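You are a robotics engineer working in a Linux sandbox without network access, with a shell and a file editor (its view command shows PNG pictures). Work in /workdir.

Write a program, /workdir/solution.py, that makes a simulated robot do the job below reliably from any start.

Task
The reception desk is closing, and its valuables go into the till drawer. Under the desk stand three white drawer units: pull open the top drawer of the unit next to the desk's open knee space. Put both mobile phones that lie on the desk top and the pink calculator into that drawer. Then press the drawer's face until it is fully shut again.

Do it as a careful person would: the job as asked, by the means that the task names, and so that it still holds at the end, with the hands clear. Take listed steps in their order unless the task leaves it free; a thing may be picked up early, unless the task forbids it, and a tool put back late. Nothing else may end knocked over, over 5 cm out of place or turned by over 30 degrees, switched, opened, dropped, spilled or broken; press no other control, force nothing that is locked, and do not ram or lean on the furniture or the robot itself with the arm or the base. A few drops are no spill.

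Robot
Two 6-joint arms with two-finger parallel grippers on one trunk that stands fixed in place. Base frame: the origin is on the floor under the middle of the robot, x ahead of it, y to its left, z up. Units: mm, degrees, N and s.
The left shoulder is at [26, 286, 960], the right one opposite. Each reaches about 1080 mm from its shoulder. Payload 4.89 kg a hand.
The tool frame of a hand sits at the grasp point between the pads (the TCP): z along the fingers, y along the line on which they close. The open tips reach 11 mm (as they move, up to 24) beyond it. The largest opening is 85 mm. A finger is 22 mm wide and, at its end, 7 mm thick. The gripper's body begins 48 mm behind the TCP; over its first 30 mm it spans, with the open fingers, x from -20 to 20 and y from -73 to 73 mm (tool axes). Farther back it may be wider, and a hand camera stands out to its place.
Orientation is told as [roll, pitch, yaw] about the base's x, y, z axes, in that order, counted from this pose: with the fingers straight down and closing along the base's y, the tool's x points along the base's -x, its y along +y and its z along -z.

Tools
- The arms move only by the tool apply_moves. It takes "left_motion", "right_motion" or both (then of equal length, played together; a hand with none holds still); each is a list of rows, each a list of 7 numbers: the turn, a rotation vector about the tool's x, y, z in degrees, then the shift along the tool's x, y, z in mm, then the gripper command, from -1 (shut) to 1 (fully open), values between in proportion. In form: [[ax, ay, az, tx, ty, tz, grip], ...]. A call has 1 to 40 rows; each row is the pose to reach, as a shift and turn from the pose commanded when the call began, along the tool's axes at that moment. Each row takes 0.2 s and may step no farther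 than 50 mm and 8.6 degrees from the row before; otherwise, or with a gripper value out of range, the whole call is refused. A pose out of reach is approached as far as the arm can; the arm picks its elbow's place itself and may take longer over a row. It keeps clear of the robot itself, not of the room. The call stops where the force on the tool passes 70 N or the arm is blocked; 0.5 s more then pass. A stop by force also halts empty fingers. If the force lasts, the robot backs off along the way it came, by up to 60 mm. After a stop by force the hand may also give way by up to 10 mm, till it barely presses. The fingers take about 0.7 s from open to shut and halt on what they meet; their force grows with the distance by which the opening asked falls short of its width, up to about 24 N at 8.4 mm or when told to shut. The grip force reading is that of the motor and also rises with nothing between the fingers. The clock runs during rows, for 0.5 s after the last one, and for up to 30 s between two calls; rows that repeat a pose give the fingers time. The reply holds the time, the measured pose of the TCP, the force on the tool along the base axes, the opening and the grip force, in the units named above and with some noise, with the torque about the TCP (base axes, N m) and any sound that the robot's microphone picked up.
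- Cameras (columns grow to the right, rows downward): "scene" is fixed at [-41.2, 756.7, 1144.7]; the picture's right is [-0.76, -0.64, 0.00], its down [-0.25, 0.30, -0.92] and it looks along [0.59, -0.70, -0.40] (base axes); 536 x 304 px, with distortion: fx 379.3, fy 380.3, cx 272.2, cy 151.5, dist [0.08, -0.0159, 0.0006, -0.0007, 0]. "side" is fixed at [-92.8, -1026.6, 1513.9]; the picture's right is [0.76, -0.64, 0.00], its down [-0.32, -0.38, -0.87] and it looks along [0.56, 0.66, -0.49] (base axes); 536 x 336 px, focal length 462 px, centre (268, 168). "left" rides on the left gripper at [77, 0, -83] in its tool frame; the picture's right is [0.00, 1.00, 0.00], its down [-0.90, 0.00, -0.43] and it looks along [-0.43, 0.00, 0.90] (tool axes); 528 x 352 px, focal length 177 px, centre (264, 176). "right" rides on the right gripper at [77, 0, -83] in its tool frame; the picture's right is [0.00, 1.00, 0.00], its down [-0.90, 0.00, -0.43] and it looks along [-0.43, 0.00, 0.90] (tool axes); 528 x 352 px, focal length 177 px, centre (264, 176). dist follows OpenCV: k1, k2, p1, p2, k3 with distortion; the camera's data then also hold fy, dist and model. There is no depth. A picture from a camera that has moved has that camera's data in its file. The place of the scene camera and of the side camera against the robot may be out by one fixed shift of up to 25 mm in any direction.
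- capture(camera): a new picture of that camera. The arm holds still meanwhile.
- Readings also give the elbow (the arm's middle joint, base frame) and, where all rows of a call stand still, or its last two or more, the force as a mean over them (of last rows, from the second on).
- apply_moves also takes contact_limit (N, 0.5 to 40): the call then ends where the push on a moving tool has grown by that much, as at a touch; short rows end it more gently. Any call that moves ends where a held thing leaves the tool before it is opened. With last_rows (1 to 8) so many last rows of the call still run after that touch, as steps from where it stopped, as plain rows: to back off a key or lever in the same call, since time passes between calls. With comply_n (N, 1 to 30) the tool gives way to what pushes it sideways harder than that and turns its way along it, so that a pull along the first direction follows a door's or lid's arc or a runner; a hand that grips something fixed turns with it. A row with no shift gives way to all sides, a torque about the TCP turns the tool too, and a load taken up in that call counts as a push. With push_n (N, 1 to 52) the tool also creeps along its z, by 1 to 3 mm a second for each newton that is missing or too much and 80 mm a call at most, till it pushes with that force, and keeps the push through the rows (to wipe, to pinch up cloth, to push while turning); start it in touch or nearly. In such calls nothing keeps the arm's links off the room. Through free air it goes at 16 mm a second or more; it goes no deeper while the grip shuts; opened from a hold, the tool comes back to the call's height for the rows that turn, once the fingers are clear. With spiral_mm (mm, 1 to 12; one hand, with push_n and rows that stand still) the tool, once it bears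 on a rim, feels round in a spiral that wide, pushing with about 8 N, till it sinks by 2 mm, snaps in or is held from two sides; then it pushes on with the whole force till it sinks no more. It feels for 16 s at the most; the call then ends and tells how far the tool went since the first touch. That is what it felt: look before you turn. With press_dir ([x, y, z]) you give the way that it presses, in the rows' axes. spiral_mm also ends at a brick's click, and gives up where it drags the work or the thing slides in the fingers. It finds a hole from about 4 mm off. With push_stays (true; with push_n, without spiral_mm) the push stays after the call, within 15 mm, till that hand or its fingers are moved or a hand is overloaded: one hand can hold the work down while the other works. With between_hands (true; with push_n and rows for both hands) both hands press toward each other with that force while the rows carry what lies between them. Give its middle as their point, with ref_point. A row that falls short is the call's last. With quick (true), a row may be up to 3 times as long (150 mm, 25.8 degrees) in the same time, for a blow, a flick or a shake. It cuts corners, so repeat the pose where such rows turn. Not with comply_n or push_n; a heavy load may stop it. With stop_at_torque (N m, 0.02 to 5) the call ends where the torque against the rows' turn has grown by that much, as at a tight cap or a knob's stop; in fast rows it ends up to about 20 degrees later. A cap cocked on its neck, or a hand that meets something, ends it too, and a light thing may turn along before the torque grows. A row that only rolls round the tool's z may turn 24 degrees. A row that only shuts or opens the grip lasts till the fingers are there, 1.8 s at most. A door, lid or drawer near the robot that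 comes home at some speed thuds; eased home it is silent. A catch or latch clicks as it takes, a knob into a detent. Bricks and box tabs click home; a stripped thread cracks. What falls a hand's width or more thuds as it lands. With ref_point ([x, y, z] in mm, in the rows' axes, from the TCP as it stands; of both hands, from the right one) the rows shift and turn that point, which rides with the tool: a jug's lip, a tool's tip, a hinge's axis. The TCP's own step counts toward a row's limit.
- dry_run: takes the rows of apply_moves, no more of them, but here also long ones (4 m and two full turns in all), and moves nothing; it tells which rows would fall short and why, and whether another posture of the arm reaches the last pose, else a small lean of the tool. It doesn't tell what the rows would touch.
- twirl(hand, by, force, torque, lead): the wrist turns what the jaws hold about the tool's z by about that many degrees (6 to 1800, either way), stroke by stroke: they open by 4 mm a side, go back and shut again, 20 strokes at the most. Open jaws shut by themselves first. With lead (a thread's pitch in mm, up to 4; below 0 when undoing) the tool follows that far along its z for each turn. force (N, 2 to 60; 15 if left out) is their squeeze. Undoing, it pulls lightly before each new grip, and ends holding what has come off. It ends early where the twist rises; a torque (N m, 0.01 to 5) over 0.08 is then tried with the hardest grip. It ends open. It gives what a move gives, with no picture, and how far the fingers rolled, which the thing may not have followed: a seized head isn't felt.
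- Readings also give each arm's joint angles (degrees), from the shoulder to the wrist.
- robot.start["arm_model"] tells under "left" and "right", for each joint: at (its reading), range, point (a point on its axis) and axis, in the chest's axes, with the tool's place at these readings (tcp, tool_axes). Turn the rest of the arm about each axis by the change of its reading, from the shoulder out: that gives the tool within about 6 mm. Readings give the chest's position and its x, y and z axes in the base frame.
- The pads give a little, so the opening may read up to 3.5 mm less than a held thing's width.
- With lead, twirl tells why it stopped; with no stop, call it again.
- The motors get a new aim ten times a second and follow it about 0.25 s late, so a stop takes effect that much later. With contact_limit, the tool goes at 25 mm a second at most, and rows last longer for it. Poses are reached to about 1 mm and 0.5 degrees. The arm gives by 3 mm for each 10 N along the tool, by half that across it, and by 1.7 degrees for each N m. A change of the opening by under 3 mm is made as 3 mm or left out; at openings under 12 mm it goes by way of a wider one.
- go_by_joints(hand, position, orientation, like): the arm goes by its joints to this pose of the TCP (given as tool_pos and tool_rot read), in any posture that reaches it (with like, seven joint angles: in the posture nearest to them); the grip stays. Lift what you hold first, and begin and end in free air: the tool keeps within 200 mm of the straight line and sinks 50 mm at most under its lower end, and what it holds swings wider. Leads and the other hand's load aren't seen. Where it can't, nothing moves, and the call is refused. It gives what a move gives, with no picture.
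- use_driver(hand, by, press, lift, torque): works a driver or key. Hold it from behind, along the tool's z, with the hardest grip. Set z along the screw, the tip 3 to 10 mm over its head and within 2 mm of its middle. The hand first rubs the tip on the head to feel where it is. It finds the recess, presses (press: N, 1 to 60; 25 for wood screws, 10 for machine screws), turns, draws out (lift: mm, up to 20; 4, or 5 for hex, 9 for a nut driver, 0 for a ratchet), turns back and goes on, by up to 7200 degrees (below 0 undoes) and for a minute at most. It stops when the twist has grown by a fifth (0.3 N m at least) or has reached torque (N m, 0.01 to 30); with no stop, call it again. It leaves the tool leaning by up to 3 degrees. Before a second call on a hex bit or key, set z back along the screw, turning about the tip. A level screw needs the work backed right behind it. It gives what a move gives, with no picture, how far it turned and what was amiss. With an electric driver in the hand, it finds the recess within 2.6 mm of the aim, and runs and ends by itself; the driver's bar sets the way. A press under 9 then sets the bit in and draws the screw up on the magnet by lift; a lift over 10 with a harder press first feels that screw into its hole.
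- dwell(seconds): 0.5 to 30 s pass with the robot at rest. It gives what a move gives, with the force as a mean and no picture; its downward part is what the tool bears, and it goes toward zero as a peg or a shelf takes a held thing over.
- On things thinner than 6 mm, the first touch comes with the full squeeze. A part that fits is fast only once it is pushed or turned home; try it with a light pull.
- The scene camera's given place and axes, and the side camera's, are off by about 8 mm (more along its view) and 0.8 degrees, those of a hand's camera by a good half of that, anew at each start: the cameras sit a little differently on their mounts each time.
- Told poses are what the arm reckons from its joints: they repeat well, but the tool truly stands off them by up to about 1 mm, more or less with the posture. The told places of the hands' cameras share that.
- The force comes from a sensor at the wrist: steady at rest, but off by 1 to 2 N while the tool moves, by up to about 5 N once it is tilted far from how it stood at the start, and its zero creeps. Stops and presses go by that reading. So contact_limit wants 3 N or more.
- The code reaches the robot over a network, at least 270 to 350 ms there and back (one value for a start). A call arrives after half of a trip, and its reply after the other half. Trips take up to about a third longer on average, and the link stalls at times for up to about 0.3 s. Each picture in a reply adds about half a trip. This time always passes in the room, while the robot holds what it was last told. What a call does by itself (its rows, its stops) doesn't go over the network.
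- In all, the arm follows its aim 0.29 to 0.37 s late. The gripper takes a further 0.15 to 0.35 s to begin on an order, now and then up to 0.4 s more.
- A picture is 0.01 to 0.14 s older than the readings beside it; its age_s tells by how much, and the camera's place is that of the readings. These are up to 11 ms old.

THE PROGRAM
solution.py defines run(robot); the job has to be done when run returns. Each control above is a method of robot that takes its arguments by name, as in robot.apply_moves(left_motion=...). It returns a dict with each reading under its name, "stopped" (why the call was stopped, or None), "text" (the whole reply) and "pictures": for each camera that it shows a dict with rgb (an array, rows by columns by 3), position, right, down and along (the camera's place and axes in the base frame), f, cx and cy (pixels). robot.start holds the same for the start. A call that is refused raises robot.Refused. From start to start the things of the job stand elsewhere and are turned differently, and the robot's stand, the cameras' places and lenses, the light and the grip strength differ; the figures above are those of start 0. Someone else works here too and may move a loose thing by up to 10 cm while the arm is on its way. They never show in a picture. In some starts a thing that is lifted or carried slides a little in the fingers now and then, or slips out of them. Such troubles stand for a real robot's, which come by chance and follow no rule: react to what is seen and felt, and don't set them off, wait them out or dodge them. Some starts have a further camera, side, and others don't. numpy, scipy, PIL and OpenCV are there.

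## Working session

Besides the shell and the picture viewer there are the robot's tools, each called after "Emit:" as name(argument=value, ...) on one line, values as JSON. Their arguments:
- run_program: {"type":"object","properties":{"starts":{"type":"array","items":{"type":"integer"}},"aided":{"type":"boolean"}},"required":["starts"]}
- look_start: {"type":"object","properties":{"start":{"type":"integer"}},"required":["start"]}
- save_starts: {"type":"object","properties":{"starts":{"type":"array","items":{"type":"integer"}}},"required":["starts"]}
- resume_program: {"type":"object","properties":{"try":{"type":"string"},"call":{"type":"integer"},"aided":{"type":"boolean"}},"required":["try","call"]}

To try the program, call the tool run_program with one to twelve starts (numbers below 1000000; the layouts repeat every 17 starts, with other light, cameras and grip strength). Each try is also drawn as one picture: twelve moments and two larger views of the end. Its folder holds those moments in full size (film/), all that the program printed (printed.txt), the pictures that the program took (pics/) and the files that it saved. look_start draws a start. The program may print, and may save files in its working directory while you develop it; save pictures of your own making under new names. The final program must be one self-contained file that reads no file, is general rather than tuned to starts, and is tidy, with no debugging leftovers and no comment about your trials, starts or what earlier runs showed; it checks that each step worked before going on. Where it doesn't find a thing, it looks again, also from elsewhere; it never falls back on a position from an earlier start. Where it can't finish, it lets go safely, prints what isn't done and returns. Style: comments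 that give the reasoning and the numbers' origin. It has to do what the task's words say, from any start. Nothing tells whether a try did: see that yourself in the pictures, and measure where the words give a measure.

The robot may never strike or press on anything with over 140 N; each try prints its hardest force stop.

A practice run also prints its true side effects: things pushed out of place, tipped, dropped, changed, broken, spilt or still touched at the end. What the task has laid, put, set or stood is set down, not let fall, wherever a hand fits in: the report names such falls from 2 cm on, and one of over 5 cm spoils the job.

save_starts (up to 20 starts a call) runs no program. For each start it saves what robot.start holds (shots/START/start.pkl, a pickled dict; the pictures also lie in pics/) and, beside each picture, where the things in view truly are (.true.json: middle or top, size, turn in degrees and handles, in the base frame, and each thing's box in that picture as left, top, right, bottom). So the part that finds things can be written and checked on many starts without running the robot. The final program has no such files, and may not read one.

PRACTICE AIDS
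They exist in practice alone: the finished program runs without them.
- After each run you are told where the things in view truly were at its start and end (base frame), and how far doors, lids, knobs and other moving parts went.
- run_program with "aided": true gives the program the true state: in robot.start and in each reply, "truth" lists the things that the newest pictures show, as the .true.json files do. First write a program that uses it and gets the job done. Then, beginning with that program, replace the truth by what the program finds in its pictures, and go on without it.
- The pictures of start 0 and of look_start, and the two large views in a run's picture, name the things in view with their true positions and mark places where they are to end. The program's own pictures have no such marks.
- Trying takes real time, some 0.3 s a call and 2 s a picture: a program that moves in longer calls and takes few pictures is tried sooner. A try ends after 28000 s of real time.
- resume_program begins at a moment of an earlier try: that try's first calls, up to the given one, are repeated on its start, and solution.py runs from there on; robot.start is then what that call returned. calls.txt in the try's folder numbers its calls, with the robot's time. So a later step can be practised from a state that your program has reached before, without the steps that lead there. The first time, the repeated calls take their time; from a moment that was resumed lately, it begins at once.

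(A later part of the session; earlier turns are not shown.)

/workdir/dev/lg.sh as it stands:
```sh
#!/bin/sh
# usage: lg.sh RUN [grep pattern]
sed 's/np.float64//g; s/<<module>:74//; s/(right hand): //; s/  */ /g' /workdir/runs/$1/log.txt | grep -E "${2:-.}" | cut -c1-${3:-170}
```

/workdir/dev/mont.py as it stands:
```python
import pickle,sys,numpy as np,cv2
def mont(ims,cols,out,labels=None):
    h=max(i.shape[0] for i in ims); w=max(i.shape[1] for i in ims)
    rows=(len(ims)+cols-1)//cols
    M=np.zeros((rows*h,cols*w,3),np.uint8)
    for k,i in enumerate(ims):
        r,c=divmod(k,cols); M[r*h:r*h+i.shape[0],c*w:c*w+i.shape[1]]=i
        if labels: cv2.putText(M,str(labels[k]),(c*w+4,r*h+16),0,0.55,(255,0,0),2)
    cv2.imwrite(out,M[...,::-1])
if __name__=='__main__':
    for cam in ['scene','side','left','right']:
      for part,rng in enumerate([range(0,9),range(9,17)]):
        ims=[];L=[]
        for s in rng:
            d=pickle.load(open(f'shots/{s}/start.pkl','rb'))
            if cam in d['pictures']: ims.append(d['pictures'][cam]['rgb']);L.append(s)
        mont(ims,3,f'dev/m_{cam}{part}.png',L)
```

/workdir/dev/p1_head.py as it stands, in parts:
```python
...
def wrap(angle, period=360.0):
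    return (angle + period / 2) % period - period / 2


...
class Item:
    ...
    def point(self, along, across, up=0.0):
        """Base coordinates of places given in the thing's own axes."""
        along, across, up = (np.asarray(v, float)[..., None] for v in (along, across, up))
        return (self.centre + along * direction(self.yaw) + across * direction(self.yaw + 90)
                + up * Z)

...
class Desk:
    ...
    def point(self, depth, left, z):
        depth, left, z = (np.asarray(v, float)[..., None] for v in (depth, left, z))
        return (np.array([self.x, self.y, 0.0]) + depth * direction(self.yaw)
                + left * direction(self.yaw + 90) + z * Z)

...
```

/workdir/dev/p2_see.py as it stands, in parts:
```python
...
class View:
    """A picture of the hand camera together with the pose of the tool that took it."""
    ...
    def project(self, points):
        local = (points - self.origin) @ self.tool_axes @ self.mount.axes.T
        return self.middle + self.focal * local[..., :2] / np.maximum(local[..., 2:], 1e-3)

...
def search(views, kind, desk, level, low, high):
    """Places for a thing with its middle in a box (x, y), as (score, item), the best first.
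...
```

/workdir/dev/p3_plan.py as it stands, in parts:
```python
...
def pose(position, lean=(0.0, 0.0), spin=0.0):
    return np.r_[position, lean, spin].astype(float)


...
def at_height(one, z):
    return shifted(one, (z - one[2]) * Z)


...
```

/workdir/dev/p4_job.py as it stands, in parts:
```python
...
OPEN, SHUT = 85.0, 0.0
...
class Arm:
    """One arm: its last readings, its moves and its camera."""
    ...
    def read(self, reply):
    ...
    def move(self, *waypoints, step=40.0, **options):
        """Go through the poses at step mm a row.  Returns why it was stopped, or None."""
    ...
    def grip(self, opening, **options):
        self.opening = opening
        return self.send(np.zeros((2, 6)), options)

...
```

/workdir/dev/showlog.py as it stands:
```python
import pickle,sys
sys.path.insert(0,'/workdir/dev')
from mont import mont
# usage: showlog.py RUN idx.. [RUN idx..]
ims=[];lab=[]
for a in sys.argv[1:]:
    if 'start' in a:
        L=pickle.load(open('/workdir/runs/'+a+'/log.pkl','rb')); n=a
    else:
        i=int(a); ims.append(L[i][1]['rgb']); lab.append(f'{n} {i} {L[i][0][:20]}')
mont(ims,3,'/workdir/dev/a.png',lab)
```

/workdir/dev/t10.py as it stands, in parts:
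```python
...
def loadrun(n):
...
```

```bash
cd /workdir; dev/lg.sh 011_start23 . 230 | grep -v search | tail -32
```

```text
 PIC 19 [('mobi', 1106.0, -459.0, 734.0, -35, 0), ('mobi', 457.0, 248.0, 542.0, -89, 0), ('calc', 456.0, 97.0, 545.0, -90, 0)]
 locate phon(457.6,248.0,-89.9,L537) err al0.0 ac0.6 y-0.9
t181.0 rise:802<check_where_it_lies:1135 n6 p[456. 248.1 830.5 -0.1 -0. -89.9] F[0.1, -0.6, 0.1] T[0.07, 0.02, -0.02] w85.1 
t187.2 travel:799<slide:1050 n25 p[1054. -437.8 826.4 22.1 -0.9 -1.8] F[-1.0, 0.2, 0.7] T[-0.05, -0.09, 0.02] w85.1 
 PIC 20 [('mobi', 1106.0, -459.0, 734.0, -35, 0), ('mobi', 457.0, 248.0, 542.0, -89, 0), ('calc', 456.0, 97.0, 545.0, -90, 0)]
 locate phon(1106.3,-458.2,-35.5,L730) err al-0.2 ac0.8 y-0.5
t190.0 travel:799<slide:1058 n4 p[1051.4 -441.6 825.8 21.1 -6.5 -17. ] F[-0.8, 0.2, 0.6] T[-0.03, -0.08, 0.04] w85.1 
t192.6 grip:729<slide:1059 n2 p[1051.5 -441.6 825.8 21.1 -6.4 -16.9] F[-0.8, 0.2, 0.7] T[-0.03, -0.05, 0.04] w0.0 
t194.4 slide:1060<fetch:993 n4 p[1051.5 -441. 780.1 21.1 -6.6 -17.4] F[-0.8, 0.2, 0.5] T[-0.03, -0.08, 0.05] w0.0 
t197.0 slide:1062<fetch:993 n8 {'contact_limit': 4.5} p[1051.5 -440.7 765.4 21. -6.4 -16.9] F[-0.3, 0.4, 1.2] T[-0.05, -0.06, 0.04] w0.0 stopped in row 8 the force on the tool changed by as much as was asked; the commanded pose no
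t202.8 slide:1064<fetch:993 n24 {'push_n': 7, 'press_dir': [0.37460659341591196, 0.0, 0.9271838545667872]} p[ 880.9 -389.4 765.4 21.4 -6.5 -16.9] F[1.7, -1.1, 6.5] T[0.02, -0.13, 0.08] w0.0 
t204.6 slide:1067<fetch:993 n4 p[ 879.6 -389.2 822.1 21. -6.4 -16.9] F[-0.7, 0.1, 0.1] T[-0.02, -0.08, 0.03] w0.0 
t207.0 grip:729<slide:1068 n2 p[ 879.6 -389.1 822. 21. -6.4 -16.9] F[-1.0, -0.2, 0.2] T[0.02, -0.12, 0.05] w85.1 
 PIC 21 [('mobi', 935.0, -407.0, 734.0, -35, 0), ('mobi', 457.0, 248.0, 542.0, -89, 0), ('calc', 456.0, 97.0, 545.0, -90, 0)]
 locate phon(935.9,-406.9,-35.3,L730) err al0.7 ac0.6 y-0.3
t210.5 travel:799<fetch:1005 n7 p[ 936.2 -407. 829.9 0.2 0.1 -35.5] F[-0.5, -0.9, 0.1] T[0.11, -0.06, 0.0] w85.1 
 PIC 22 [('mobi', 935.0, -407.0, 734.0, -35, 0), ('mobi', 457.0, 248.0, 542.0, -89, 0), ('calc', 456.0, 97.0, 545.0, -90, 0)]
 locate phon(935.2,-406.2,-35.7,L730) err al-0.3 ac0.7 y-0.7
t213.1 fetch:1007<stow_things:981 n4 p[ 934.4 -405.9 772. -0. -0.2 -35.8] F[-0.4, -0.6, 0.3] T[0.08, -0.05, 0.02] w85.1 
 PIC 23 [('mobi', 935.0, -407.0, 734.0, -35, 0), ('mobi', 457.0, 248.0, 542.0, -89, 0), ('calc', 456.0, 97.0, 545.0, -90, 0)]
 locate phon(935.1,-406.5,-35.7,L730) err al-0.2 ac0.4 y-0.7
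t215.4 fetch:1007<stow_things:981 n2 p[ 935.3 -406.6 772.2 -0. -0.2 -35.8] F[-0.4, -0.7, 0.0] T[0.09, -0.04, 0.01] w85.1 
t218.0 lower_round:1029<fetch:1008 n8 {'contact_limit': 4.5} p[ 935.3 -406.4 745.8 0.2 0.2 -35.8] F[-0.7, -0.5, 0.7] T[0.05, -0.08, 0.01] w85.1 
 PIC 24 [('mobi', 935.0, -407.0, 734.0, -35, 0), ('mobi', 457.0, 248.0, 542.0, -89, 0), ('calc', 456.0, 97.0, 545.0, -90, 0)]
 locate phon(935.0,-406.4,-35.6,L730) err al-0.4 ac0.4 y-0.6
t221.3 grip:729<fetch:1018 n2 p[ 935.4 -406.4 746.1 0.3 0.2 -35.5] F[-0.6, -0.5, 0.3] T[-0.08, -0.1, -0.02] w73.0 
t223.3 carry:1081<fetch:1021 n5 p[ 935.4 -406.4 780.2 0.2 0.2 -35.5] F[-0.4, -0.6, -1.7] T[0.05, -0.04, -0.02] w73.0 
t230.2 carry:1082<fetch:1021 n39 p[578.8 155.7 781.9 -0.2 0.1 -89.8] F[-0.4, -0.9, 0.0] T[0.12, -0.05, -0.01] w21.3 stopped in row 29 the held thing left the tool; the commanded pose is now the measured one heard: thud
t232.4 grip:729<carry:1092 n2 p[578.7 155.9 782. -0.2 0.2 -89.8] F[-0.9, -0.7, -0.1] T[0.1, -0.12, 0.01] w84.7 
t234.4 check_where_it_lies:1128<carry:1093 n5 p[584.1 158.7 686.4 7.6 1.7 -90.6] F[-10.8, -7.7, 52.0] T[0.4, -3.92, -0.32] w85.5 
t235.8 grip:729<let_go:1145 n2 p[584.1 158.9 686.2 7.7 1.7 -90.7] F[-10.5, -7.1, 52.0] T[0.32, -3.9, -0.35] w85.5 
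t240.1 let_go:1146 n16 {'contact_limit': 15} p[578.8 155.5 726.8 -0.2 0.2 -89.8] F[0.1, -0.6, -0.2] T[0.07, 0.0, -0.01] w84.7 
```

```bash
cd /workdir && dev/lg.sh 011_start25 'carry|lay_down|check_where|locate|PIC|recover' 230 | tail -n +11 | grep -v -E '^ (PIC|locate).*L730\) err al-?0' | cut -c1-210 | grep -E 'carry|lay_down|check_where|L537|54[0-9]\.0' 
```

```text
t112.4 carry:1081<fetch:1021 n5 p[ 757.7 -445.8 780.1 0.2 0.4 107.4] F[0.2, 0.0, -2.1] T[0.0, 0.02, -0.01] w72.9 
t121.2 carry:1082<fetch:1021 n39 p[552.9 177.7 591.8 -0.1 -0.1 90.3] F[0.0, -0.2, -1.6] T[0.03, 0.0, 0.01] w72.9 
t124.4 lay_down:1113<carry:1089 n9 p[456.9 246.8 591.7 -0.1 -0.1 90.3] F[0.5, -0.5, -2.4] T[0.09, 0.05, -0.01] w72.9 
t128.1 lay_down:1114<carry:1089 n17 {'contact_limit': 6} p[457.6 247.2 559.1 -0. 0.3 90.3] F[-0.5, 0.2, 1.9] T[-0.12, 0.09, -0.03] w72.9 stopped in row 14 the force on the tool changed by as much as was asked; 
t129.9 grip:729<carry:1092 n2 p[457.1 246.7 559.2 -0. 0.3 90.3] F[0.1, 0.2, 0.0] T[-0.03, 0.02, 0.01] w85.2 
t131.7 check_where_it_lies:1128<carry:1093 n4 p[457.3 247. 657.2 -0. 0.3 90.3] F[0.2, -0.2, -0.4] T[0.03, 0.03, 0.0] w85.2 
 PIC 14 [('mobi', 807.0, -199.0, 734.0, 42, 0), ('mobi', 457.0, 248.0, 542.0, -90, 0), ('calc', 907.0, -534.0, 738.0, -12, 0)]
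 locate phon(457.7,246.1,-89.7,L537) err al1.9 ac0.7 y0.3
t134.7 rise:802<check_where_it_lies:1135 n6 p[456.8 247.7 829.7 -0. 0.3 90.3] F[0.1, -0.3, -0.7] T[0.05, 0.01, -0.01] w85.2 
 PIC 15 [('mobi', 807.0, -199.0, 734.0, 42, 0), ('mobi', 457.0, 248.0, 542.0, -90, 0), ('calc', 907.0, -534.0, 738.0, -12, 0)]
 PIC 16 [('mobi', 807.0, -199.0, 734.0, 42, 0), ('mobi', 457.0, 248.0, 542.0, -90, 0), ('calc', 907.0, -534.0, 738.0, -12, 0)]
 PIC 17 [('mobi', 807.0, -199.0, 734.0, 42, 0), ('mobi', 457.0, 248.0, 542.0, -90, 0), ('calc', 907.0, -534.0, 738.0, -12, 0)]
t152.2 carry:1081<fetch:1021 n5 p[ 805.9 -200. 779.9 -0.3 0.2 41.6] F[-0.1, -0.3, -2.0] T[0.04, -0.03, -0.01] w73.2 
t156.8 carry:1082<fetch:1021 n30 p[597.8 135.5 779.1 0. -0.3 90.2] F[0.5, -0.5, 0.0] T[0.07, 0.07, 0.0] w21.3 stopped in row 19 the held thing left the tool; the commanded pose is now the measured one heard: th
t159.2 grip:729<carry:1092 n2 p[597.7 135.2 778.8 0. -0.3 90.1] F[0.6, -0.4, -0.4] T[0.07, 0.08, 0.0] w85.2 
 PIC 18 [('mobi', 529.0, 113.0, 546.0, -80, 4), ('mobi', 457.0, 248.0, 542.0, -90, 0), ('calc', 907.0, -534.0, 738.0, -12, 0)]
 PIC 19 [('mobi', 529.0, 113.0, 546.0, -80, 4), ('mobi', 457.0, 248.0, 542.0, -90, 0), ('calc', 907.0, -534.0, 738.0, -12, 0)]
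t166.1 check_where_it_lies:1126<carry:1093 n4 p[554. 138.8 829.7 0. 0. 90.1] F[0.1, -0.1, 0.0] T[0.02, 0.03, 0.0] w85.2 
t168.3 check_where_it_lies:1128<carry:1093 n6 p[554.4 138.4 656.8 0. 0. 90.1] F[0.2, -0.1, 0.0] T[0.01, 0.02, 0.01] w85.2 
 PIC 20 [('mobi', 529.0, 113.0, 546.0, -80, 4), ('mobi', 457.0, 248.0, 542.0, -90, 0), ('calc', 907.0, -534.0, 738.0, -12, 0)]
 locate phon(541.4,41.4,-80.0,L537) err al72.7 ac-0.2 y0.0
t171.3 rise:802<check_where_it_lies:1135 n6 p[554.1 138.5 830.3 0.1 0. 90.1] F[0.1, -0.3, -0.4] T[0.04, 0.01, -0.02] w85.2 
 PIC 21 [('mobi', 529.0, 113.0, 546.0, -80, 4), ('mobi', 457.0, 248.0, 542.0, -90, 0), ('calc', 907.0, -534.0, 738.0, -12, 0)]
 PIC 22 [('mobi', 529.0, 113.0, 546.0, -80, 4), ('mobi', 457.0, 248.0, 542.0, -90, 0), ('calc', 907.0, -534.0, 738.0, -12, 0)]
 PIC 23 [('mobi', 529.0, 113.0, 546.0, -80, 4), ('mobi', 457.0, 248.0, 542.0, -90, 0), ('calc', 907.0, -534.0, 738.0, -12, 0)]
t189.1 carry:1081<fetch:1021 n5 p[ 891.3 -530.9 778.7 0.1 0.1 -12. ] F[0.1, -0.4, -1.1] T[0.07, 0.02, -0.01] w80.1 
t198.1 carry:1082<fetch:1021 n40 p[554.7 178.8 639. 0.2 0. -89.9] F[0.3, -0.1, -0.6] T[0.02, 0.05, 0.01] w80.1 
t199.7 carry:1082<fetch:1021 n3 p[553.9 178.5 591.4 0.2 0. -89.9] F[0.0, -0.3, -0.9] T[0.05, -0.01, 0.02] w80.1 
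 PIC 24 [('mobi', 529.0, 113.0, 546.0, -80, 4), ('mobi', 457.0, 248.0, 542.0, -90, 0), ('calc', 553.0, 163.0, 583.0, -90, 0)]
t202.5 lay_down:1113<carry:1089 n7 p[553.3 260.4 591.8 -0.3 0.2 -89.9] F[0.4, -0.1, -0.6] T[0.04, 0.05, 0.0] w80.1 
t205.7 lay_down:1114<carry:1089 n17 {'contact_limit': 6} p[553.8 260.2 566.3 -0.4 -0.2 -90. ] F[0.4, 0.0, -0.3] T[-0.02, 0.09, 0.01] w80.1 stopped in row 12 the force on the tool changed by as much as was asked
t207.5 grip:729<carry:1092 n2 p[554. 260.4 566.8 0. -0.4 -90. ] F[0.0, 0.1, -0.2] T[-0.02, 0.02, 0.01] w85.2 
t209.3 check_where_it_lies:1128<carry:1093 n4 p[554.1 260.4 657.4 0. -0.4 -90. ] F[-0.4, -0.2, -0.4] T[0.02, -0.05, 0.0] w85.2 
 PIC 25 [('mobi', 529.0, 114.0, 547.0, -80, 6), ('mobi', 457.0, 248.0, 542.0, -90, 0), ('calc', 552.0, 247.0, 553.0, -89, 8)]
 locate calc(552.3,235.5,-88.9,L537) err al11.5 ac0.0 y0.1
t212.2 rise:802<check_where_it_lies:1135 n6 p[554.4 259.7 829.6 0. -0.4 -90. ] F[0.3, -0.3, -0.3] T[0.03, 0.05, -0.01] w85.2 
```

```bash
cd /workdir && for s in 17 18 21 22 23 24 25 26; do echo "== $s"; dev/lg.sh 011_start$s "lay_down:1114|grip:729<fetch:1018|left the tool" 130 | sed -E 's/<carry:1089//; s/\{.*\}//; s/stopped.*//' | cut -c1-125; done; cat runs/011_start23/calls.txt | tail -12 | cut -c1-200; ls runs/011_start23 runs/011_start23/film
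```

```text
== 17
t108.8 grip:729<fetch:1018 n2 p[ 736.2 -382.9 746.1 0. 0. 18. ] F[-0.3, 0.2, 1.7] T[0.13, 0.11, -0.03] w73.3 
t126.7 lay_down:1114 n17  p[457. 297.5 553.2 0.1 0.2 89.8] F[-0.3, -0.8, 2.4] T[-0.14, 0.05, 0.02] 
t148.7 grip:729<fetch:1018 n2 p[ 833.9 -226.6 746.8 -0. -0.1 128.5] F[0.1, -0.4, 0.3] T[-0.07, -0.08, 0.04] w72.9 
t164.7 lay_down:1114 n18  p[554.2 210.2 554. 0.4 -0.1 90.5] F[-0.3, -0.2, -1.0] T[0.04, -0.04, 0.02
t210.1 grip:729<fetch:1018 n2 p[ 945.2 -325.8 746.7 0.1 -0.1 107.4] F[-0.9, -0.2, 2.7] T[-0.1, -0.2, -0.02] w80.0 
t228.3 lay_down:1114 n16  p[457. 147.1 553.9 0.1 -0.1 90.3] F[-0.2, -0.4, 1.3] T[-0.01, -0.1, 0.01]
== 18
t103.3 grip:729<fetch:1018 n2 p[ 732. -326.7 746.9 -0.1 -0.1 53.4] F[-1.4, 0.7, 1.9] T[-0.31, -0.04, -0.05] w72.8 
t120.6 lay_down:1114 n17  p[457.3 348.7 557.9 0.1 0.1 90. ] F[-0.5, -0.7, 2.2] T[-0.21, 0.05, 0.01]
t142.0 grip:729<fetch:1018 n2 p[836. -85.3 746.8 -0.1 -0.3 18.8] F[-1.7, -0.8, 3.1] T[0.08, -0.48, -0.01] w73.3 
t156.7 lay_down:1114 n17  p[554.7 255.9 553.8 0.2 0.1 89.8] F[-0.8, -0.1, 1.7] T[0.09, -0.03, 0.03]
t213.6 grip:729<fetch:1018 n2 p[ 931.7 -254.1 746.9 -0.1 0.1 34.3] F[-0.1, -0.6, 0.8] T[0.09, -0.04, 0.01] w80.1 
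t231.2 lay_down:1114 n17  p[457.4 199.5 557.4 0.1 0.5 89.8] F[-0.4, -0.3, 1.8] T[0.14, -0.14, 0.0] 
== 21
t108.6 grip:729<fetch:1018 n2 p[ 717.8 -218.6 746.9 0.2 0.3 56.8] F[-0.2, 0.6, 0.0] T[-0.12, 0.01, 0.01] w72.9 
t125.6 lay_down:1114 n16  p[456.7 347.4 553.6 0. 0.3 89.9] F[-0.7, 0.3, 0.9] T[-0.23, -0.12, 0.0] w
t202.8 grip:729<fetch:1018 n2 p[ 805.4 -335.5 746.3 0.2 0.1 47.1] F[0.3, -0.1, 2.6] T[0.01, -0.05, 0.02] w79.9 
t221.2 lay_down:1114 n17  p[457.6 195.7 553.4 0.1 0.3 89.8] F[-0.9, 0.4, 1.2] T[-0.16, -0.12, 0.0] 
t264.1 grip:729<fetch:1018 n2 p[ 942.9 -294.4 746.1 0.2 -0.5 -16.1] F[-1.0, 0.3, 0.6] T[0.0, -0.17, 0.04] w73.3 
t281.3 lay_down:1114 n18  p[553.1 259.7 553.7 0.1 0.1 -90.1] F[-0.3, 0.4, -1.5] T[-0.04, 0.0, 0.02]
== 22
t109.3 grip:729<fetch:1018 n2 p[ 713.7 -449.7 746. -0.3 0.2 131.8] F[-1.0, -0.4, 0.6] T[-0.14, -0.13, -0.04] w72.8 
t127.1 lay_down:1114 n17  p[457.6 196.9 553.4 -0. 0.1 90.3] F[0.4, 0.1, -2.0] T[-0.01, 0.05, 0.01] 
t169.1 grip:729<fetch:1018 n2 p[ 841. -230. 746.3 -0.1 0.1 -80.7] F[-0.3, 0.1, -0.7] T[0.1, -0.03, 0.03] w73.2 
t183.7 lay_down:1114 n17  p[553.4 108.3 558.8 0.2 -0.2 -89.9] F[-0.6, -0.3, 1.2] T[-0.12, 0.04, 0.0
t225.8 grip:729<fetch:1018 n2 p[ 898.6 -556.4 746.4 -0.2 0. 14.4] F[0.2, -0.2, 0.3] T[-0.02, 0.05, 0.02] w80.0 
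t233.2 carry:1082<fetch:1021 n40 p[715.4 -61.2 777.4 0.3 -0.1 84.5] F[-0.1, -0.8, -0.4] T[0.1, -0.03, 0.02] w19.2 
t250.0 grip:729<fetch:1018 n2 p[ 743.7 -136.1 746.8 -0.2 -0.5 74.2] F[0.1, -0.2, -0.5] T[0.04, -0.01, 0.03] w80.0 
t265.1 lay_down:1114 n17  p[457.1 43.8 553.9 -0. -0.1 90. ] F[0.9, 0.4, 0.0] T[-0.1, 0.11, 0.03] w8
== 23
t116.2 grip:729<fetch:1018 n2 p[ 716.8 -547.2 747.6 -0. -0.1 -65.3] F[-0.7, -0.1, 2.3] T[-0.05, -0.14, 0.0] w80.2 
t136.2 lay_down:1114 n17  p[456.3 95.2 554.4 0. 0. -90.3] F[0.1, 0.0, 0.6] T[-0.01, 0.04, 0.01] w80
t157.3 grip:729<fetch:1018 n2 p[ 710.6 -269.4 745.9 -0.1 -0.5 -48.7] F[0.4, -0.7, 0.3] T[0.12, -0.05, 0.0] w73.3 
t174.3 lay_down:1114 n17  p[456.9 247.9 553. -0.2 -0. -89.9] F[-0.1, -0.4, -0.6] T[0.0, 0.02, 0.0] 
t221.3 grip:729<fetch:1018 n2 p[ 935.4 -406.4 746.1 0.3 0.2 -35.5] F[-0.6, -0.5, 0.3] T[-0.08, -0.1, -0.02] w73.0 
t230.2 carry:1082<fetch:1021 n39 p[578.8 155.7 781.9 -0.2 0.1 -89.8] F[-0.4, -0.9, 0.0] T[0.12, -0.05, -0.01] w21.3 
== 24
t105.3 grip:729<fetch:1018 n2 p[ 759.1 -390.4 746.9 -0.1 -0.4 106.1] F[-1.5, -0.5, 1.2] T[0.15, -0.12, 0.04] w73.1 
t122.9 lay_down:1114 n17  p[456.4 296.3 554.3 0. 0. 90. ] F[-0.3, 0.2, 2.1] T[-0.39, 0.11, 0.02] w7
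t145.4 grip:729<fetch:1018 n2 p[ 914.4 -463.3 746.7 -0.1 -0.3 -10.8] F[-0.3, 0.1, 0.8] T[-0.13, -0.06, 0.03] w79.9 
t165.0 lay_down:1114 n17  p[455.5 140.8 553.6 0. 0. -90. ] F[-0.8, 0.3, 0.5] T[0.0, -0.05, -0.02] w
t204.8 grip:729<fetch:1018 n2 p[ 945.2 -316.1 746.4 -0.1 -0.2 32.4] F[-0.7, -1.3, 0.2] T[0.07, 0.02, 0.03] w73.1 
t221.5 lay_down:1114 n18  p[553.8 205.7 553.5 0.2 -0. 90. ] F[0.4, 0.5, -0.4] T[-0.03, 0.07, 0.01] 
== 25
t110.4 grip:729<fetch:1018 n2 p[ 757.7 -446.6 746.4 0.2 0.4 107.4] F[0.1, -0.3, 0.6] T[-0.02, 0.13, -0.06] w72.9 
t128.1 lay_down:1114 n17  p[457.6 247.2 559.1 -0. 0.3 90.3] F[-0.5, 0.2, 1.9] T[-0.12, 0.09, -0.03]
t150.2 grip:729<fetch:1018 n2 p[ 806.1 -199.9 746.3 -0.3 0.2 41.6] F[0.2, 0.0, -0.3] T[0.04, -0.02, 0.02] w73.2 
t156.8 carry:1082<fetch:1021 n30 p[597.8 135.5 779.1 0. -0.3 90.2] F[0.5, -0.5, 0.0] T[0.07, 0.07, 0.0] w21.3 
t187.1 grip:729<fetch:1018 n2 p[ 892.1 -531.1 746.5 0.1 0.1 -12. ] F[-0.1, 0.7, 1.4] T[-0.13, -0.08, 0.0] w80.1 
t205.7 lay_down:1114 n17  p[553.8 260.2 566.3 -0.4 -0.2 -90. ] F[0.4, 0.0, -0.3] T[-0.02, 0.09, 0.0
== 26
t111.5 grip:729<fetch:1018 n2 p[ 726.1 -473.9 746.7 0.1 -0.2 128. ] F[0.6, 0.7, 3.0] T[-0.05, 0.05, -0.08] w72.7 
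t131.5 lay_down:1114 n17  p[457.2 298.6 553.6 -0. -0.1 90. ] F[0.8, 0.5, 0.1] T[0.0, 0.16, 0.01] w7
t153.1 grip:729<fetch:1018 n2 p[ 780. -179.4 746. -0.1 -0.1 24.2] F[-0.3, 0.2, 0.9] T[-0.2, 0.12, -0.05] w72.7 
t168.4 lay_down:1114 n17  p[554.5 210.4 553. 0.1 0.1 89.8] F[0.5, 0.8, -0.7] T[-0.05, 0.04, -0.01] 
t210.3 grip:729<fetch:1018 n2 p[ 876.4 -352.3 747.1 -0.1 0.1 38. ] F[0.6, 0.4, 0.1] T[-0.09, 0.03, -0.01] w79.9 
t228.4 lay_down:1114 n16  p[456.3 146.7 553.7 -0. -0.1 89.7] F[0.7, 0.7, 0.3] T[-0.04, 0.07, -0.02]
92 213.1 s apply_moves
93 213.5 s capture
94 215.4 s apply_moves
95 218.0 s apply_moves
96 218.3 s capture
97 221.3 s apply_moves
98 223.3 s apply_moves
99 230.2 s apply_moves
100 232.4 s apply_moves
101 234.4 s apply_moves
102 235.8 s apply_moves
103 240.1 s apply_moves
runs/011_start23:
calls.txt
film
film.png
log.pkl
log.txt
pics
printed.txt
solution.py

runs/011_start23/film:
00_0s.png
01_19s.png
02_31s.png
03_50s.png
04_70s.png
05_83s.png
06_101s.png
07_116s.png
08_146s.png
09_176s.png
10_203s.png
11_240s.png
```

```bash
cd /workdir && python3 dev/showlog.py 011_start25 12 13 14 17 18 19 20 24 25
```

```text
(no output)
```

View /workdir/dev/a.png

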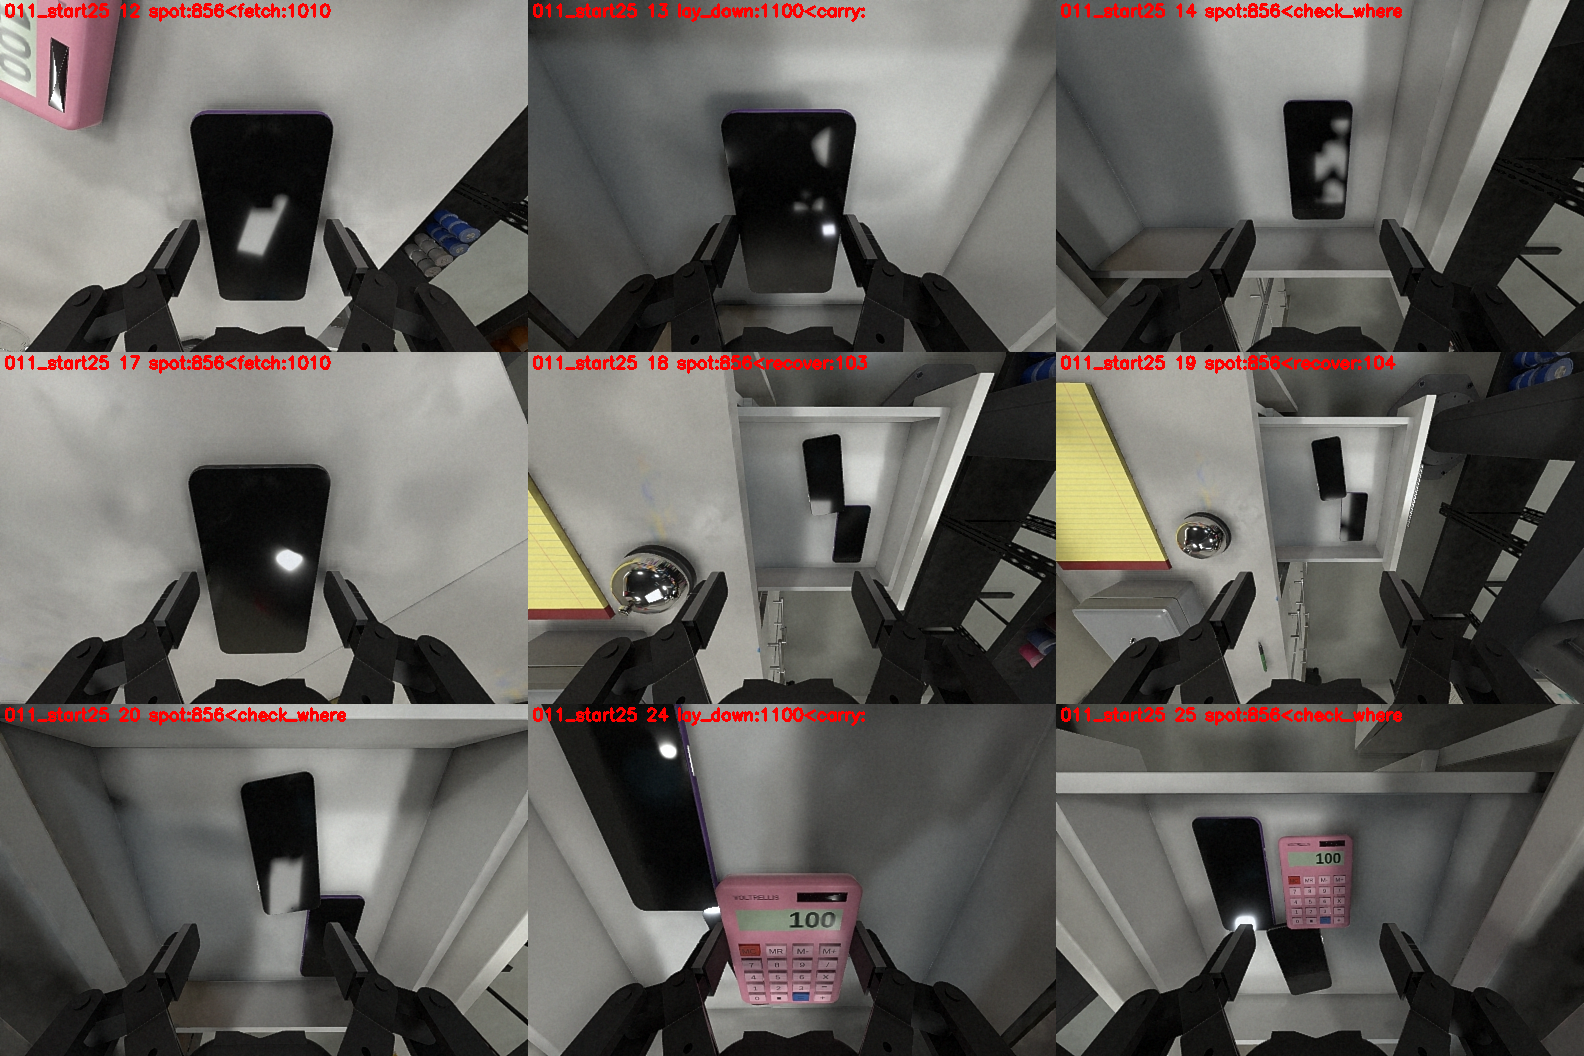

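```bash
cd /workdir && grep -n -E '15[0-9]\.[0-9] s' runs/011_start25/calls.txt; cat > solution.py <<'E'
def run(robot):
    print(robot.start['text'][:600])
    robot.dwell(seconds=2)
E
```

```text
69:69 150.2 s apply_moves
70:70 152.2 s apply_moves
71:71 156.8 s apply_moves
72:72 159.2 s apply_moves
```

Emit:
resume_program(try="011_start25", call=71, aided=true)

```text
start 25: the program ran to its end; ended at 160 s after 1 calls; force stops 0; side effects: phone a was dropped, not set down; mobile phone was let fall 21 cm into its place; picture: runs/012_start25/film.png
truly, at the start (base frame, mm): top supplies pedestal drawer middle [813.0, 180.0, 556.0], slid to 0.0 (shut 0.0, open 325.0); mobile phone middle [807.0, -199.0, 734.0], turned -48.0 degrees; mobile phone middle [757.0, -446.0, 734.0], turned 18.0 degrees; calculator middle [907.0, -534.0, 738.0], turned 78.0 degrees; desk bell middle [760.0, 200.0, 761.0], turned -90.0 degrees; shaker cup lid middle [660.0, -675.0, 867.0], turned 90.0 degrees; shaker cup middle [660.0, -675.0, 798.0], turned 90.0 degrees; cash box key middle [812.0, 435.0, 760.0], turned to -0.0 degrees (shut 0.0, open 90.0); notepad middle [960.0, 130.0, 734.0], turned 0.0 degrees; cash box lid middle [897.0, 430.0, 806.0], turned to -0.0 degrees (shut 0.0, open 105.0)
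truly, at the end (base frame, mm): top supplies pedestal drawer middle [488.0, 180.0, 556.0], slid to 325.0 (shut 0.0, open 325.0); mobile phone middle [529.0, 113.0, 546.0], turned 10.0 degrees; top supplies pedestal drawer inside top [543.0, 180.0, 537.0], turned -90.0 degrees; mobile phone middle [457.0, 248.0, 542.0], turned 0.0 degrees; calculator middle [907.0, -534.0, 738.0], turned 78.0 degrees; desk bell middle [760.0, 200.0, 761.0], turned -90.0 degrees; notepad middle [960.0, 130.0, 734.0], turned 0.0 degrees; cash box key middle [812.0, 435.0, 760.0], turned to -0.0 degrees (shut 0.0, open 90.0); cash box lid middle [897.0, 430.0, 806.0], turned to -0.0 degrees (shut 0.0, open 105.0); cash box middle [900.0, 430.0, 756.0], turned -90.0 degrees; middle supplies pedestal drawer middle [811.0, 180.0, 387.0], slid to 0.0 (shut 0.0, open 325.0)
truly, parts that move: top supplies pedestal drawer slides from 0 (shut) to 325 (open) mm: 0 at the start, 0 to 325 on the way, 325 at the end; cash box key turns from 0 (shut) to 90 (open) degrees: -0 at the start, -0 to -0 on the way, -0 at the end; cash box lid turns from 0 (shut) to 105 (open) degrees: -0 at the start, -0 to -0 on the way, -0 at the end; middle supplies pedestal drawer slides from 0 (shut) to 325 (open) mm: 0 at the start, 0 to 0 on the way, 0 at the end
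time: 156.8
left_tool_pos: [449.8, 699.6, 1099.7]
left_tool_rot: [0.0, 0.0, 0.0]
left_contact_force: [-0.1, -0.6, -0.1]
left_ft_torque: [0.07, 0.0, 0.01]
left_gripper_width: 85.2
left_grip_force: 0.2
left_joint angles: [-51.9, -3.9, 0.0, 100.1, 96.2, 90.0, -51.8]
left_elbow: [46.9, 393.0, 1384.1]
right_tool_pos: [597.9, 135.1, 779.0]
right_tool_rot: [0.0, 0.3, 90.2]
right_contact_force: [0.5, -0.5, 0.0]
right_ft_torque: [0.07, 0.07, 0.0]
right_gripper_width: 21.3
right_grip_force: 1.6
right_joint angles: [36.0, 50.8, 0.0, 71.1, 121.7, 90.2, -54.2]
right_elbow: [322.0, -221.1, 1228.9]
right joi
```

```bash
cd /workdir
cat dev/p1_head.py dev/p2_see.py dev/p3_plan.py dev/p4_job.py > solution.py; cat >> solution.py <<'E'

def run(robot):
    np.set_printoptions(precision=1, suppress=True, linewidth=200)
    arm = Arm(robot, 'right'); arm.opening = SHUT
    def ph():
        r = robot.capture(camera='right')
        T = [t for t in r['truth'] if t['name'] == 'mobile phone' and t['centre'][2] > 700]
        return min(T, key=lambda t: np.linalg.norm(np.array(t['centre']) - arm.position))
    home = arm.pose.copy(); out = []
    arm.move(at_height(home, 780), step=10)
    seq = [(800, -280), (800, -360), (800, -280), (800, -200)] * 10
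    for i, (x, y) in enumerate(seq):
        st = arm.move(pose((x, y, 780), (0, 0), home[5]), step=25)
        t = ph(); d = np.array(t['centre']) - arm.position
        out.append(f"{d[2]:.0f}/{t.get('tilt')}")
        if arm.width < 60:
            out.append('DROP\n')
            arm.grip(OPEN); t = ph()
            sp = home[5] + wrap(t['yaw'] + 90 - home[5], 180)
            g = pose((*t['centre'][:2], 746.3), (0, 0), sp)
            arm.move(at_height(g, 780)); arm.move(g, step=5, contact_limit=5); arm.grip(SHUT); arm.move(at_height(g, 780), step=10)
    print(' '.join(out))
E
```

```text
(no output)
```

Emit:
resume_program(try="011_start25", call=69, aided=true)

```text
start 25: the program ran to its end; ended at 274 s after 93 calls; force stops 0; side effects: phone a is still touched; picture: runs/013_start25/film.png
truly, at the start (base frame, mm): top supplies pedestal drawer middle [813.0, 180.0, 556.0], slid to 0.0 (shut 0.0, open 325.0); mobile phone middle [807.0, -199.0, 734.0], turned -48.0 degrees; mobile phone middle [757.0, -446.0, 734.0], turned 18.0 degrees; calculator middle [907.0, -534.0, 738.0], turned 78.0 degrees; desk bell middle [760.0, 200.0, 761.0], turned -90.0 degrees; shaker cup lid middle [660.0, -675.0, 867.0], turned 90.0 degrees; shaker cup middle [660.0, -675.0, 798.0], turned 90.0 degrees; cash box key middle [812.0, 435.0, 760.0], turned to -0.0 degrees (shut 0.0, open 90.0); notepad middle [960.0, 130.0, 734.0], turned 0.0 degrees; cash box lid middle [897.0, 430.0, 806.0], turned to -0.0 degrees (shut 0.0, open 105.0)
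truly, at the end (base frame, mm): top supplies pedestal drawer middle [488.0, 180.0, 556.0], slid to 325.0 (shut 0.0, open 325.0); mobile phone middle [799.0, -200.0, 768.0], turned -48.0 degrees; top supplies pedestal drawer inside top [543.0, 180.0, 537.0], turned -90.0 degrees; mobile phone middle [457.0, 248.0, 542.0], turned 0.0 degrees; calculator middle [907.0, -534.0, 738.0], turned 78.0 degrees; water bottle middle [991.0, -215.0, 864.0], turned 90.0 degrees; lid middle [991.0, -215.0, 993.0], turned 90.0 degrees; price stand middle [1130.0, -127.0, 880.0], turned 2.0 degrees; lid middle [1156.0, -266.0, 766.0], turned 90.0 degrees; lidded tub middle [1156.0, -266.0, 749.0], turned 90.0 degrees; notepad middle [960.0, 130.0, 734.0], turned 0.0 degrees; desk bell middle [760.0, 200.0, 761.0], turned -90.0 degrees
truly, parts that move: top supplies pedestal drawer slides from 0 (shut) to 325 (open) mm: 0 at the start, 0 to 325 on the way, 325 at the end; cash box key turns from 0 (shut) to 90 (open) degrees: -0 at the start, -0 to -0 on the way, -0 at the end; cash box lid turns from 0 (shut) to 105 (open) degrees: -0 at the start, -0 to -0 on the way, -0 at the end; middle supplies pedestal drawer slides from 0 (shut) to 325 (open) mm: 0 at the start, 0 to 0 on the way, 0 at the end
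-12/0 -12/0 -12/0 -11/0 -46/0 -46/0 DROP
 -11/0 -12/0 -12/0 -12/0 -12/0 -12/0 -12/0 -11/0 -12/0 -12/0 -12/0 -12/1 -12/0 -12/0 -12/0 -12/0 -12/0 -12/0 -12/0 -12/0 -46/0 DROP
 -12/0 -12/0 -12/0 -12/0 -12/0 -12/1 -12/0 -12/0 -12/0 -12/1 -12/0 -12/0 -12/0
```

```bash
cd /workdir; cat > dev/t11.py <<'E'
import sys; sys.argv=sys.argv[:1]
exec(open('/workdir/dev/t10.py').read().split("if __name__")[0])
sys.path.insert(0,'/workdir/dev')
L,m,desk=loadrun('011_start25')
ims=[]
for i in (7,9,20,25):
    e=L[i]; v=View(e[1],e[2],e[3],m); im=cv2.resize(np.uint8(e[1]['rgb']),None,fx=1.7,fy=1.7,interpolation=cv2.INTER_CUBIC).copy()
    for (d,z,c) in ((0,730,(255,0,0)),(0,700,(0,255,0)),(20,634.6,(0,0,255)),(38,650,(255,255,0)),(61,537,(255,0,255)),(-275,537,(0,255,255))):
        P=v.project(desk.point(d,np.arange(-160,161,20.),z))
        for p in P:
            if np.abs(p).max()<2000: cv2.circle(im,tuple(np.int32((p+.5)*1.7)),2,c,-1)
    ims.append(im)
from PIL import Image
Image.fromarray(np.vstack([np.hstack(ims[:2]),np.hstack(ims[2:])])).save('/workdir/dev/a.png')
E
python3 dev/t11.py
```

```text
(no output)
```

View /workdir/dev/a.png

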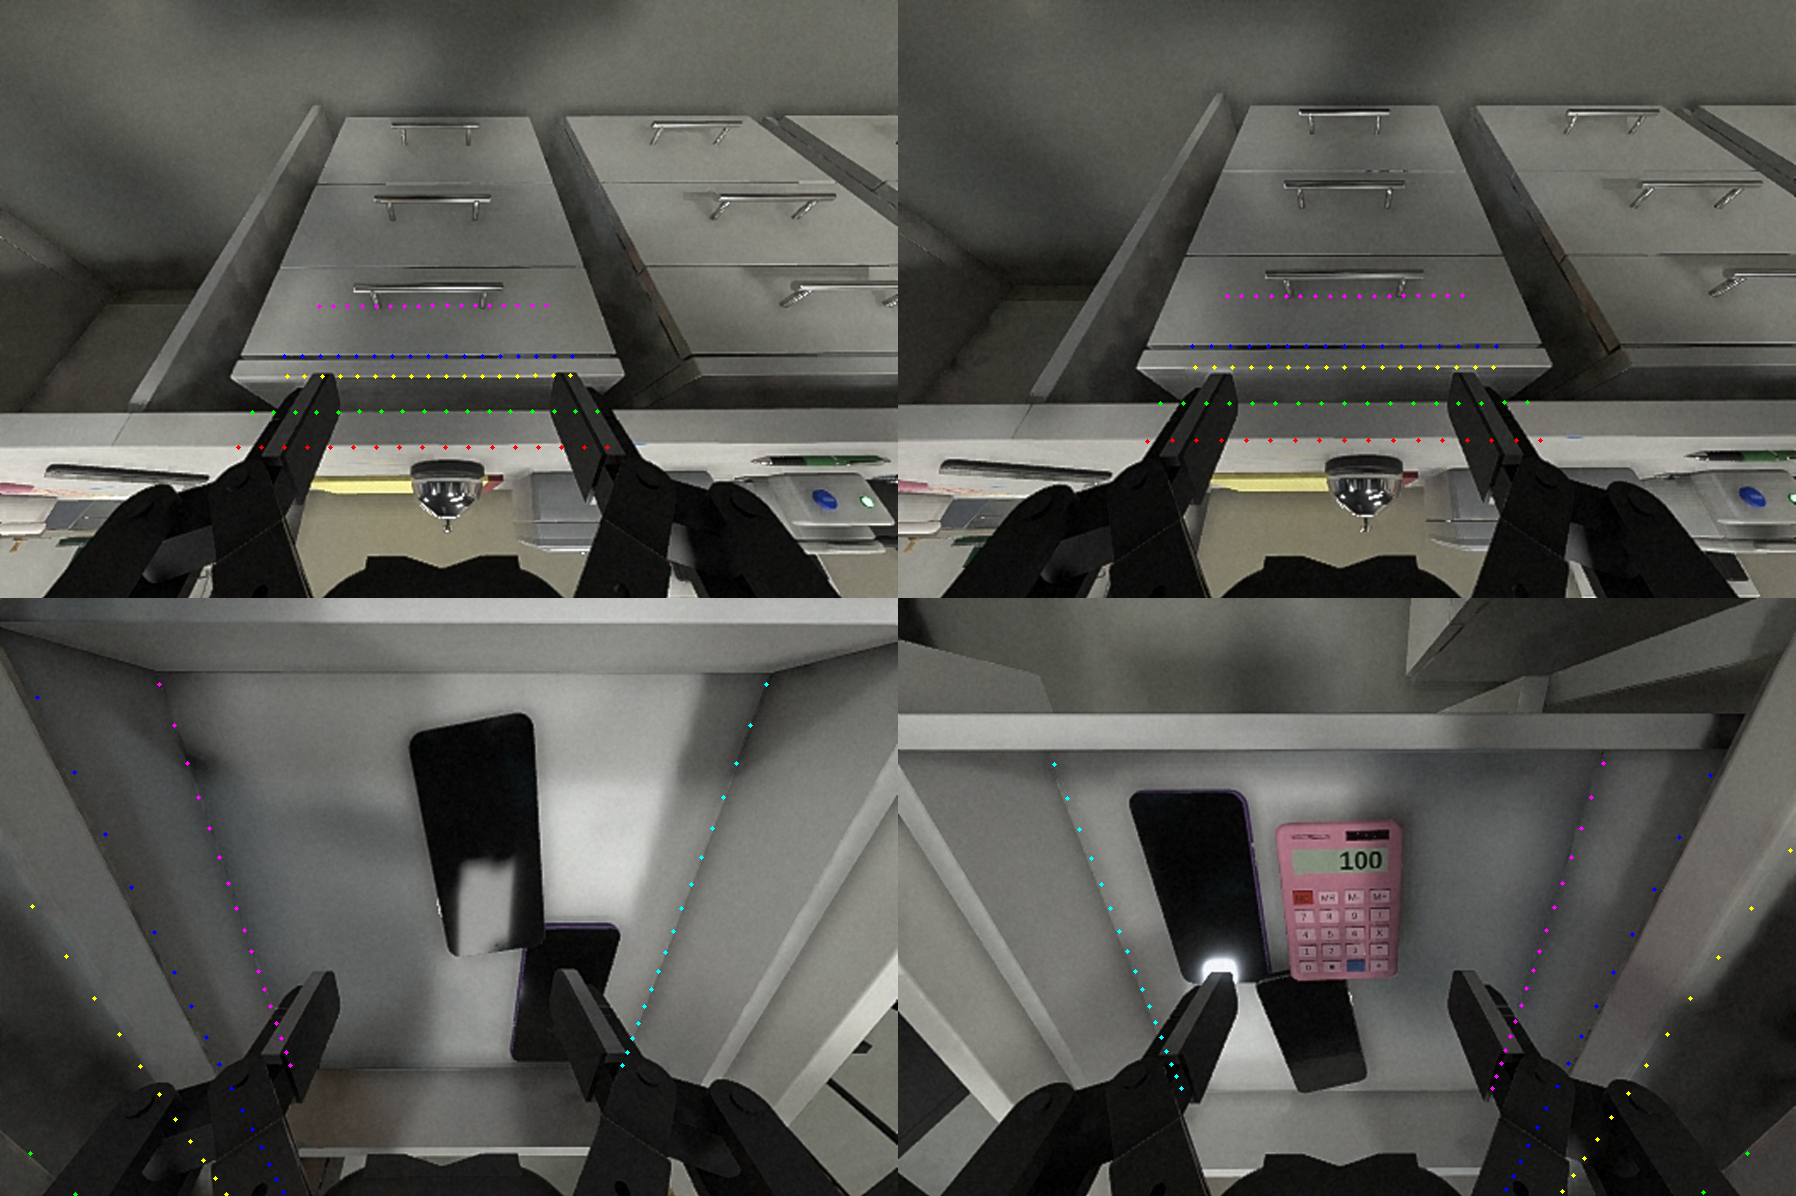

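```bash
cd /workdir; python3 - <<'E'
import re,glob,numpy as np
for f in sorted(glob.glob('runs/01[01]_start*/log.txt')):
    L=open(f).read().replace('np.float64','').split('\n')
    def P(l): return np.array(re.search(r' p\[([^\]]*)\]',l).group(1).split(),float)
    def T(l): return eval(l[l.index('['):])
    for i,l in enumerate(L):
        if 'push_n' in l:
            a,b=P(L[i-1]),P(l)
            j=max(k for k in range(i) if 'PIC' in L[k]); k=min(k for k in range(i,len(L)) if 'PIC' in L[k])
            t0=min(T(L[j]),key=lambda t:np.hypot(t[1]-a[0],t[2]-a[1])+abs(t[3]-735)); t1=min(T(L[k]),key=lambda t:np.hypot(t[1]-b[0],t[2]-b[1])+abs(t[3]-735))
            print(f[5:16],t0[0],'moved',(b-a)[:2].round(),'lean',a[3:5].round(),'err',(np.subtract(t1[1:3],t0[1:3])-(b-a)[:2]).round(),'turn',t1[4]-t0[4])
E
```

```text
010_start13 mobi moved [-178.  -12.] lean [ 25. -12.] err [-0. -0.] turn 0
010_start14 mobi moved [-130.   49.] lean [ 14. -17.] err [-1.  1.] turn 0
010_start3/ mobi moved [-26.  74.] lean [16.  1.] err [-0.  1.] turn 0
010_start3/ mobi moved [-84.  52.] lean [ 7. -7.] err [ 1. -0.] turn 0
011_start17 calc moved [-88.  45.] lean [ 9. -2.] err [ 0. -1.] turn 0
011_start18 calc moved [-38.   3.] lean [10.  2.] err [-1.  1.] turn 0
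011_start21 calc moved [ 17. 159.] lean [40. -4.] err [1. 0.] turn -1
011_start21 mobi moved [-90.  42.] lean [ 8. -6.] err [-0. -0.] turn -1
011_start22 mobi moved [-16.  36.] lean [ 8. -5.] err [-0.  0.] turn 0
011_start22 calc moved [ 9. 39.] lean [ 6. -8.] err [-1. -1.] turn 0
011_start23 mobi moved [-171.   51.] lean [21. -6.] err [-0.  1.] turn 0
011_start24 mobi moved [-58.  -6.] lean [9. 4.] err [-1.  0.] turn 0
011_start26 calc moved [-58.  -9.] lean [9. 4.] err [-52. -53.] turn 1
```

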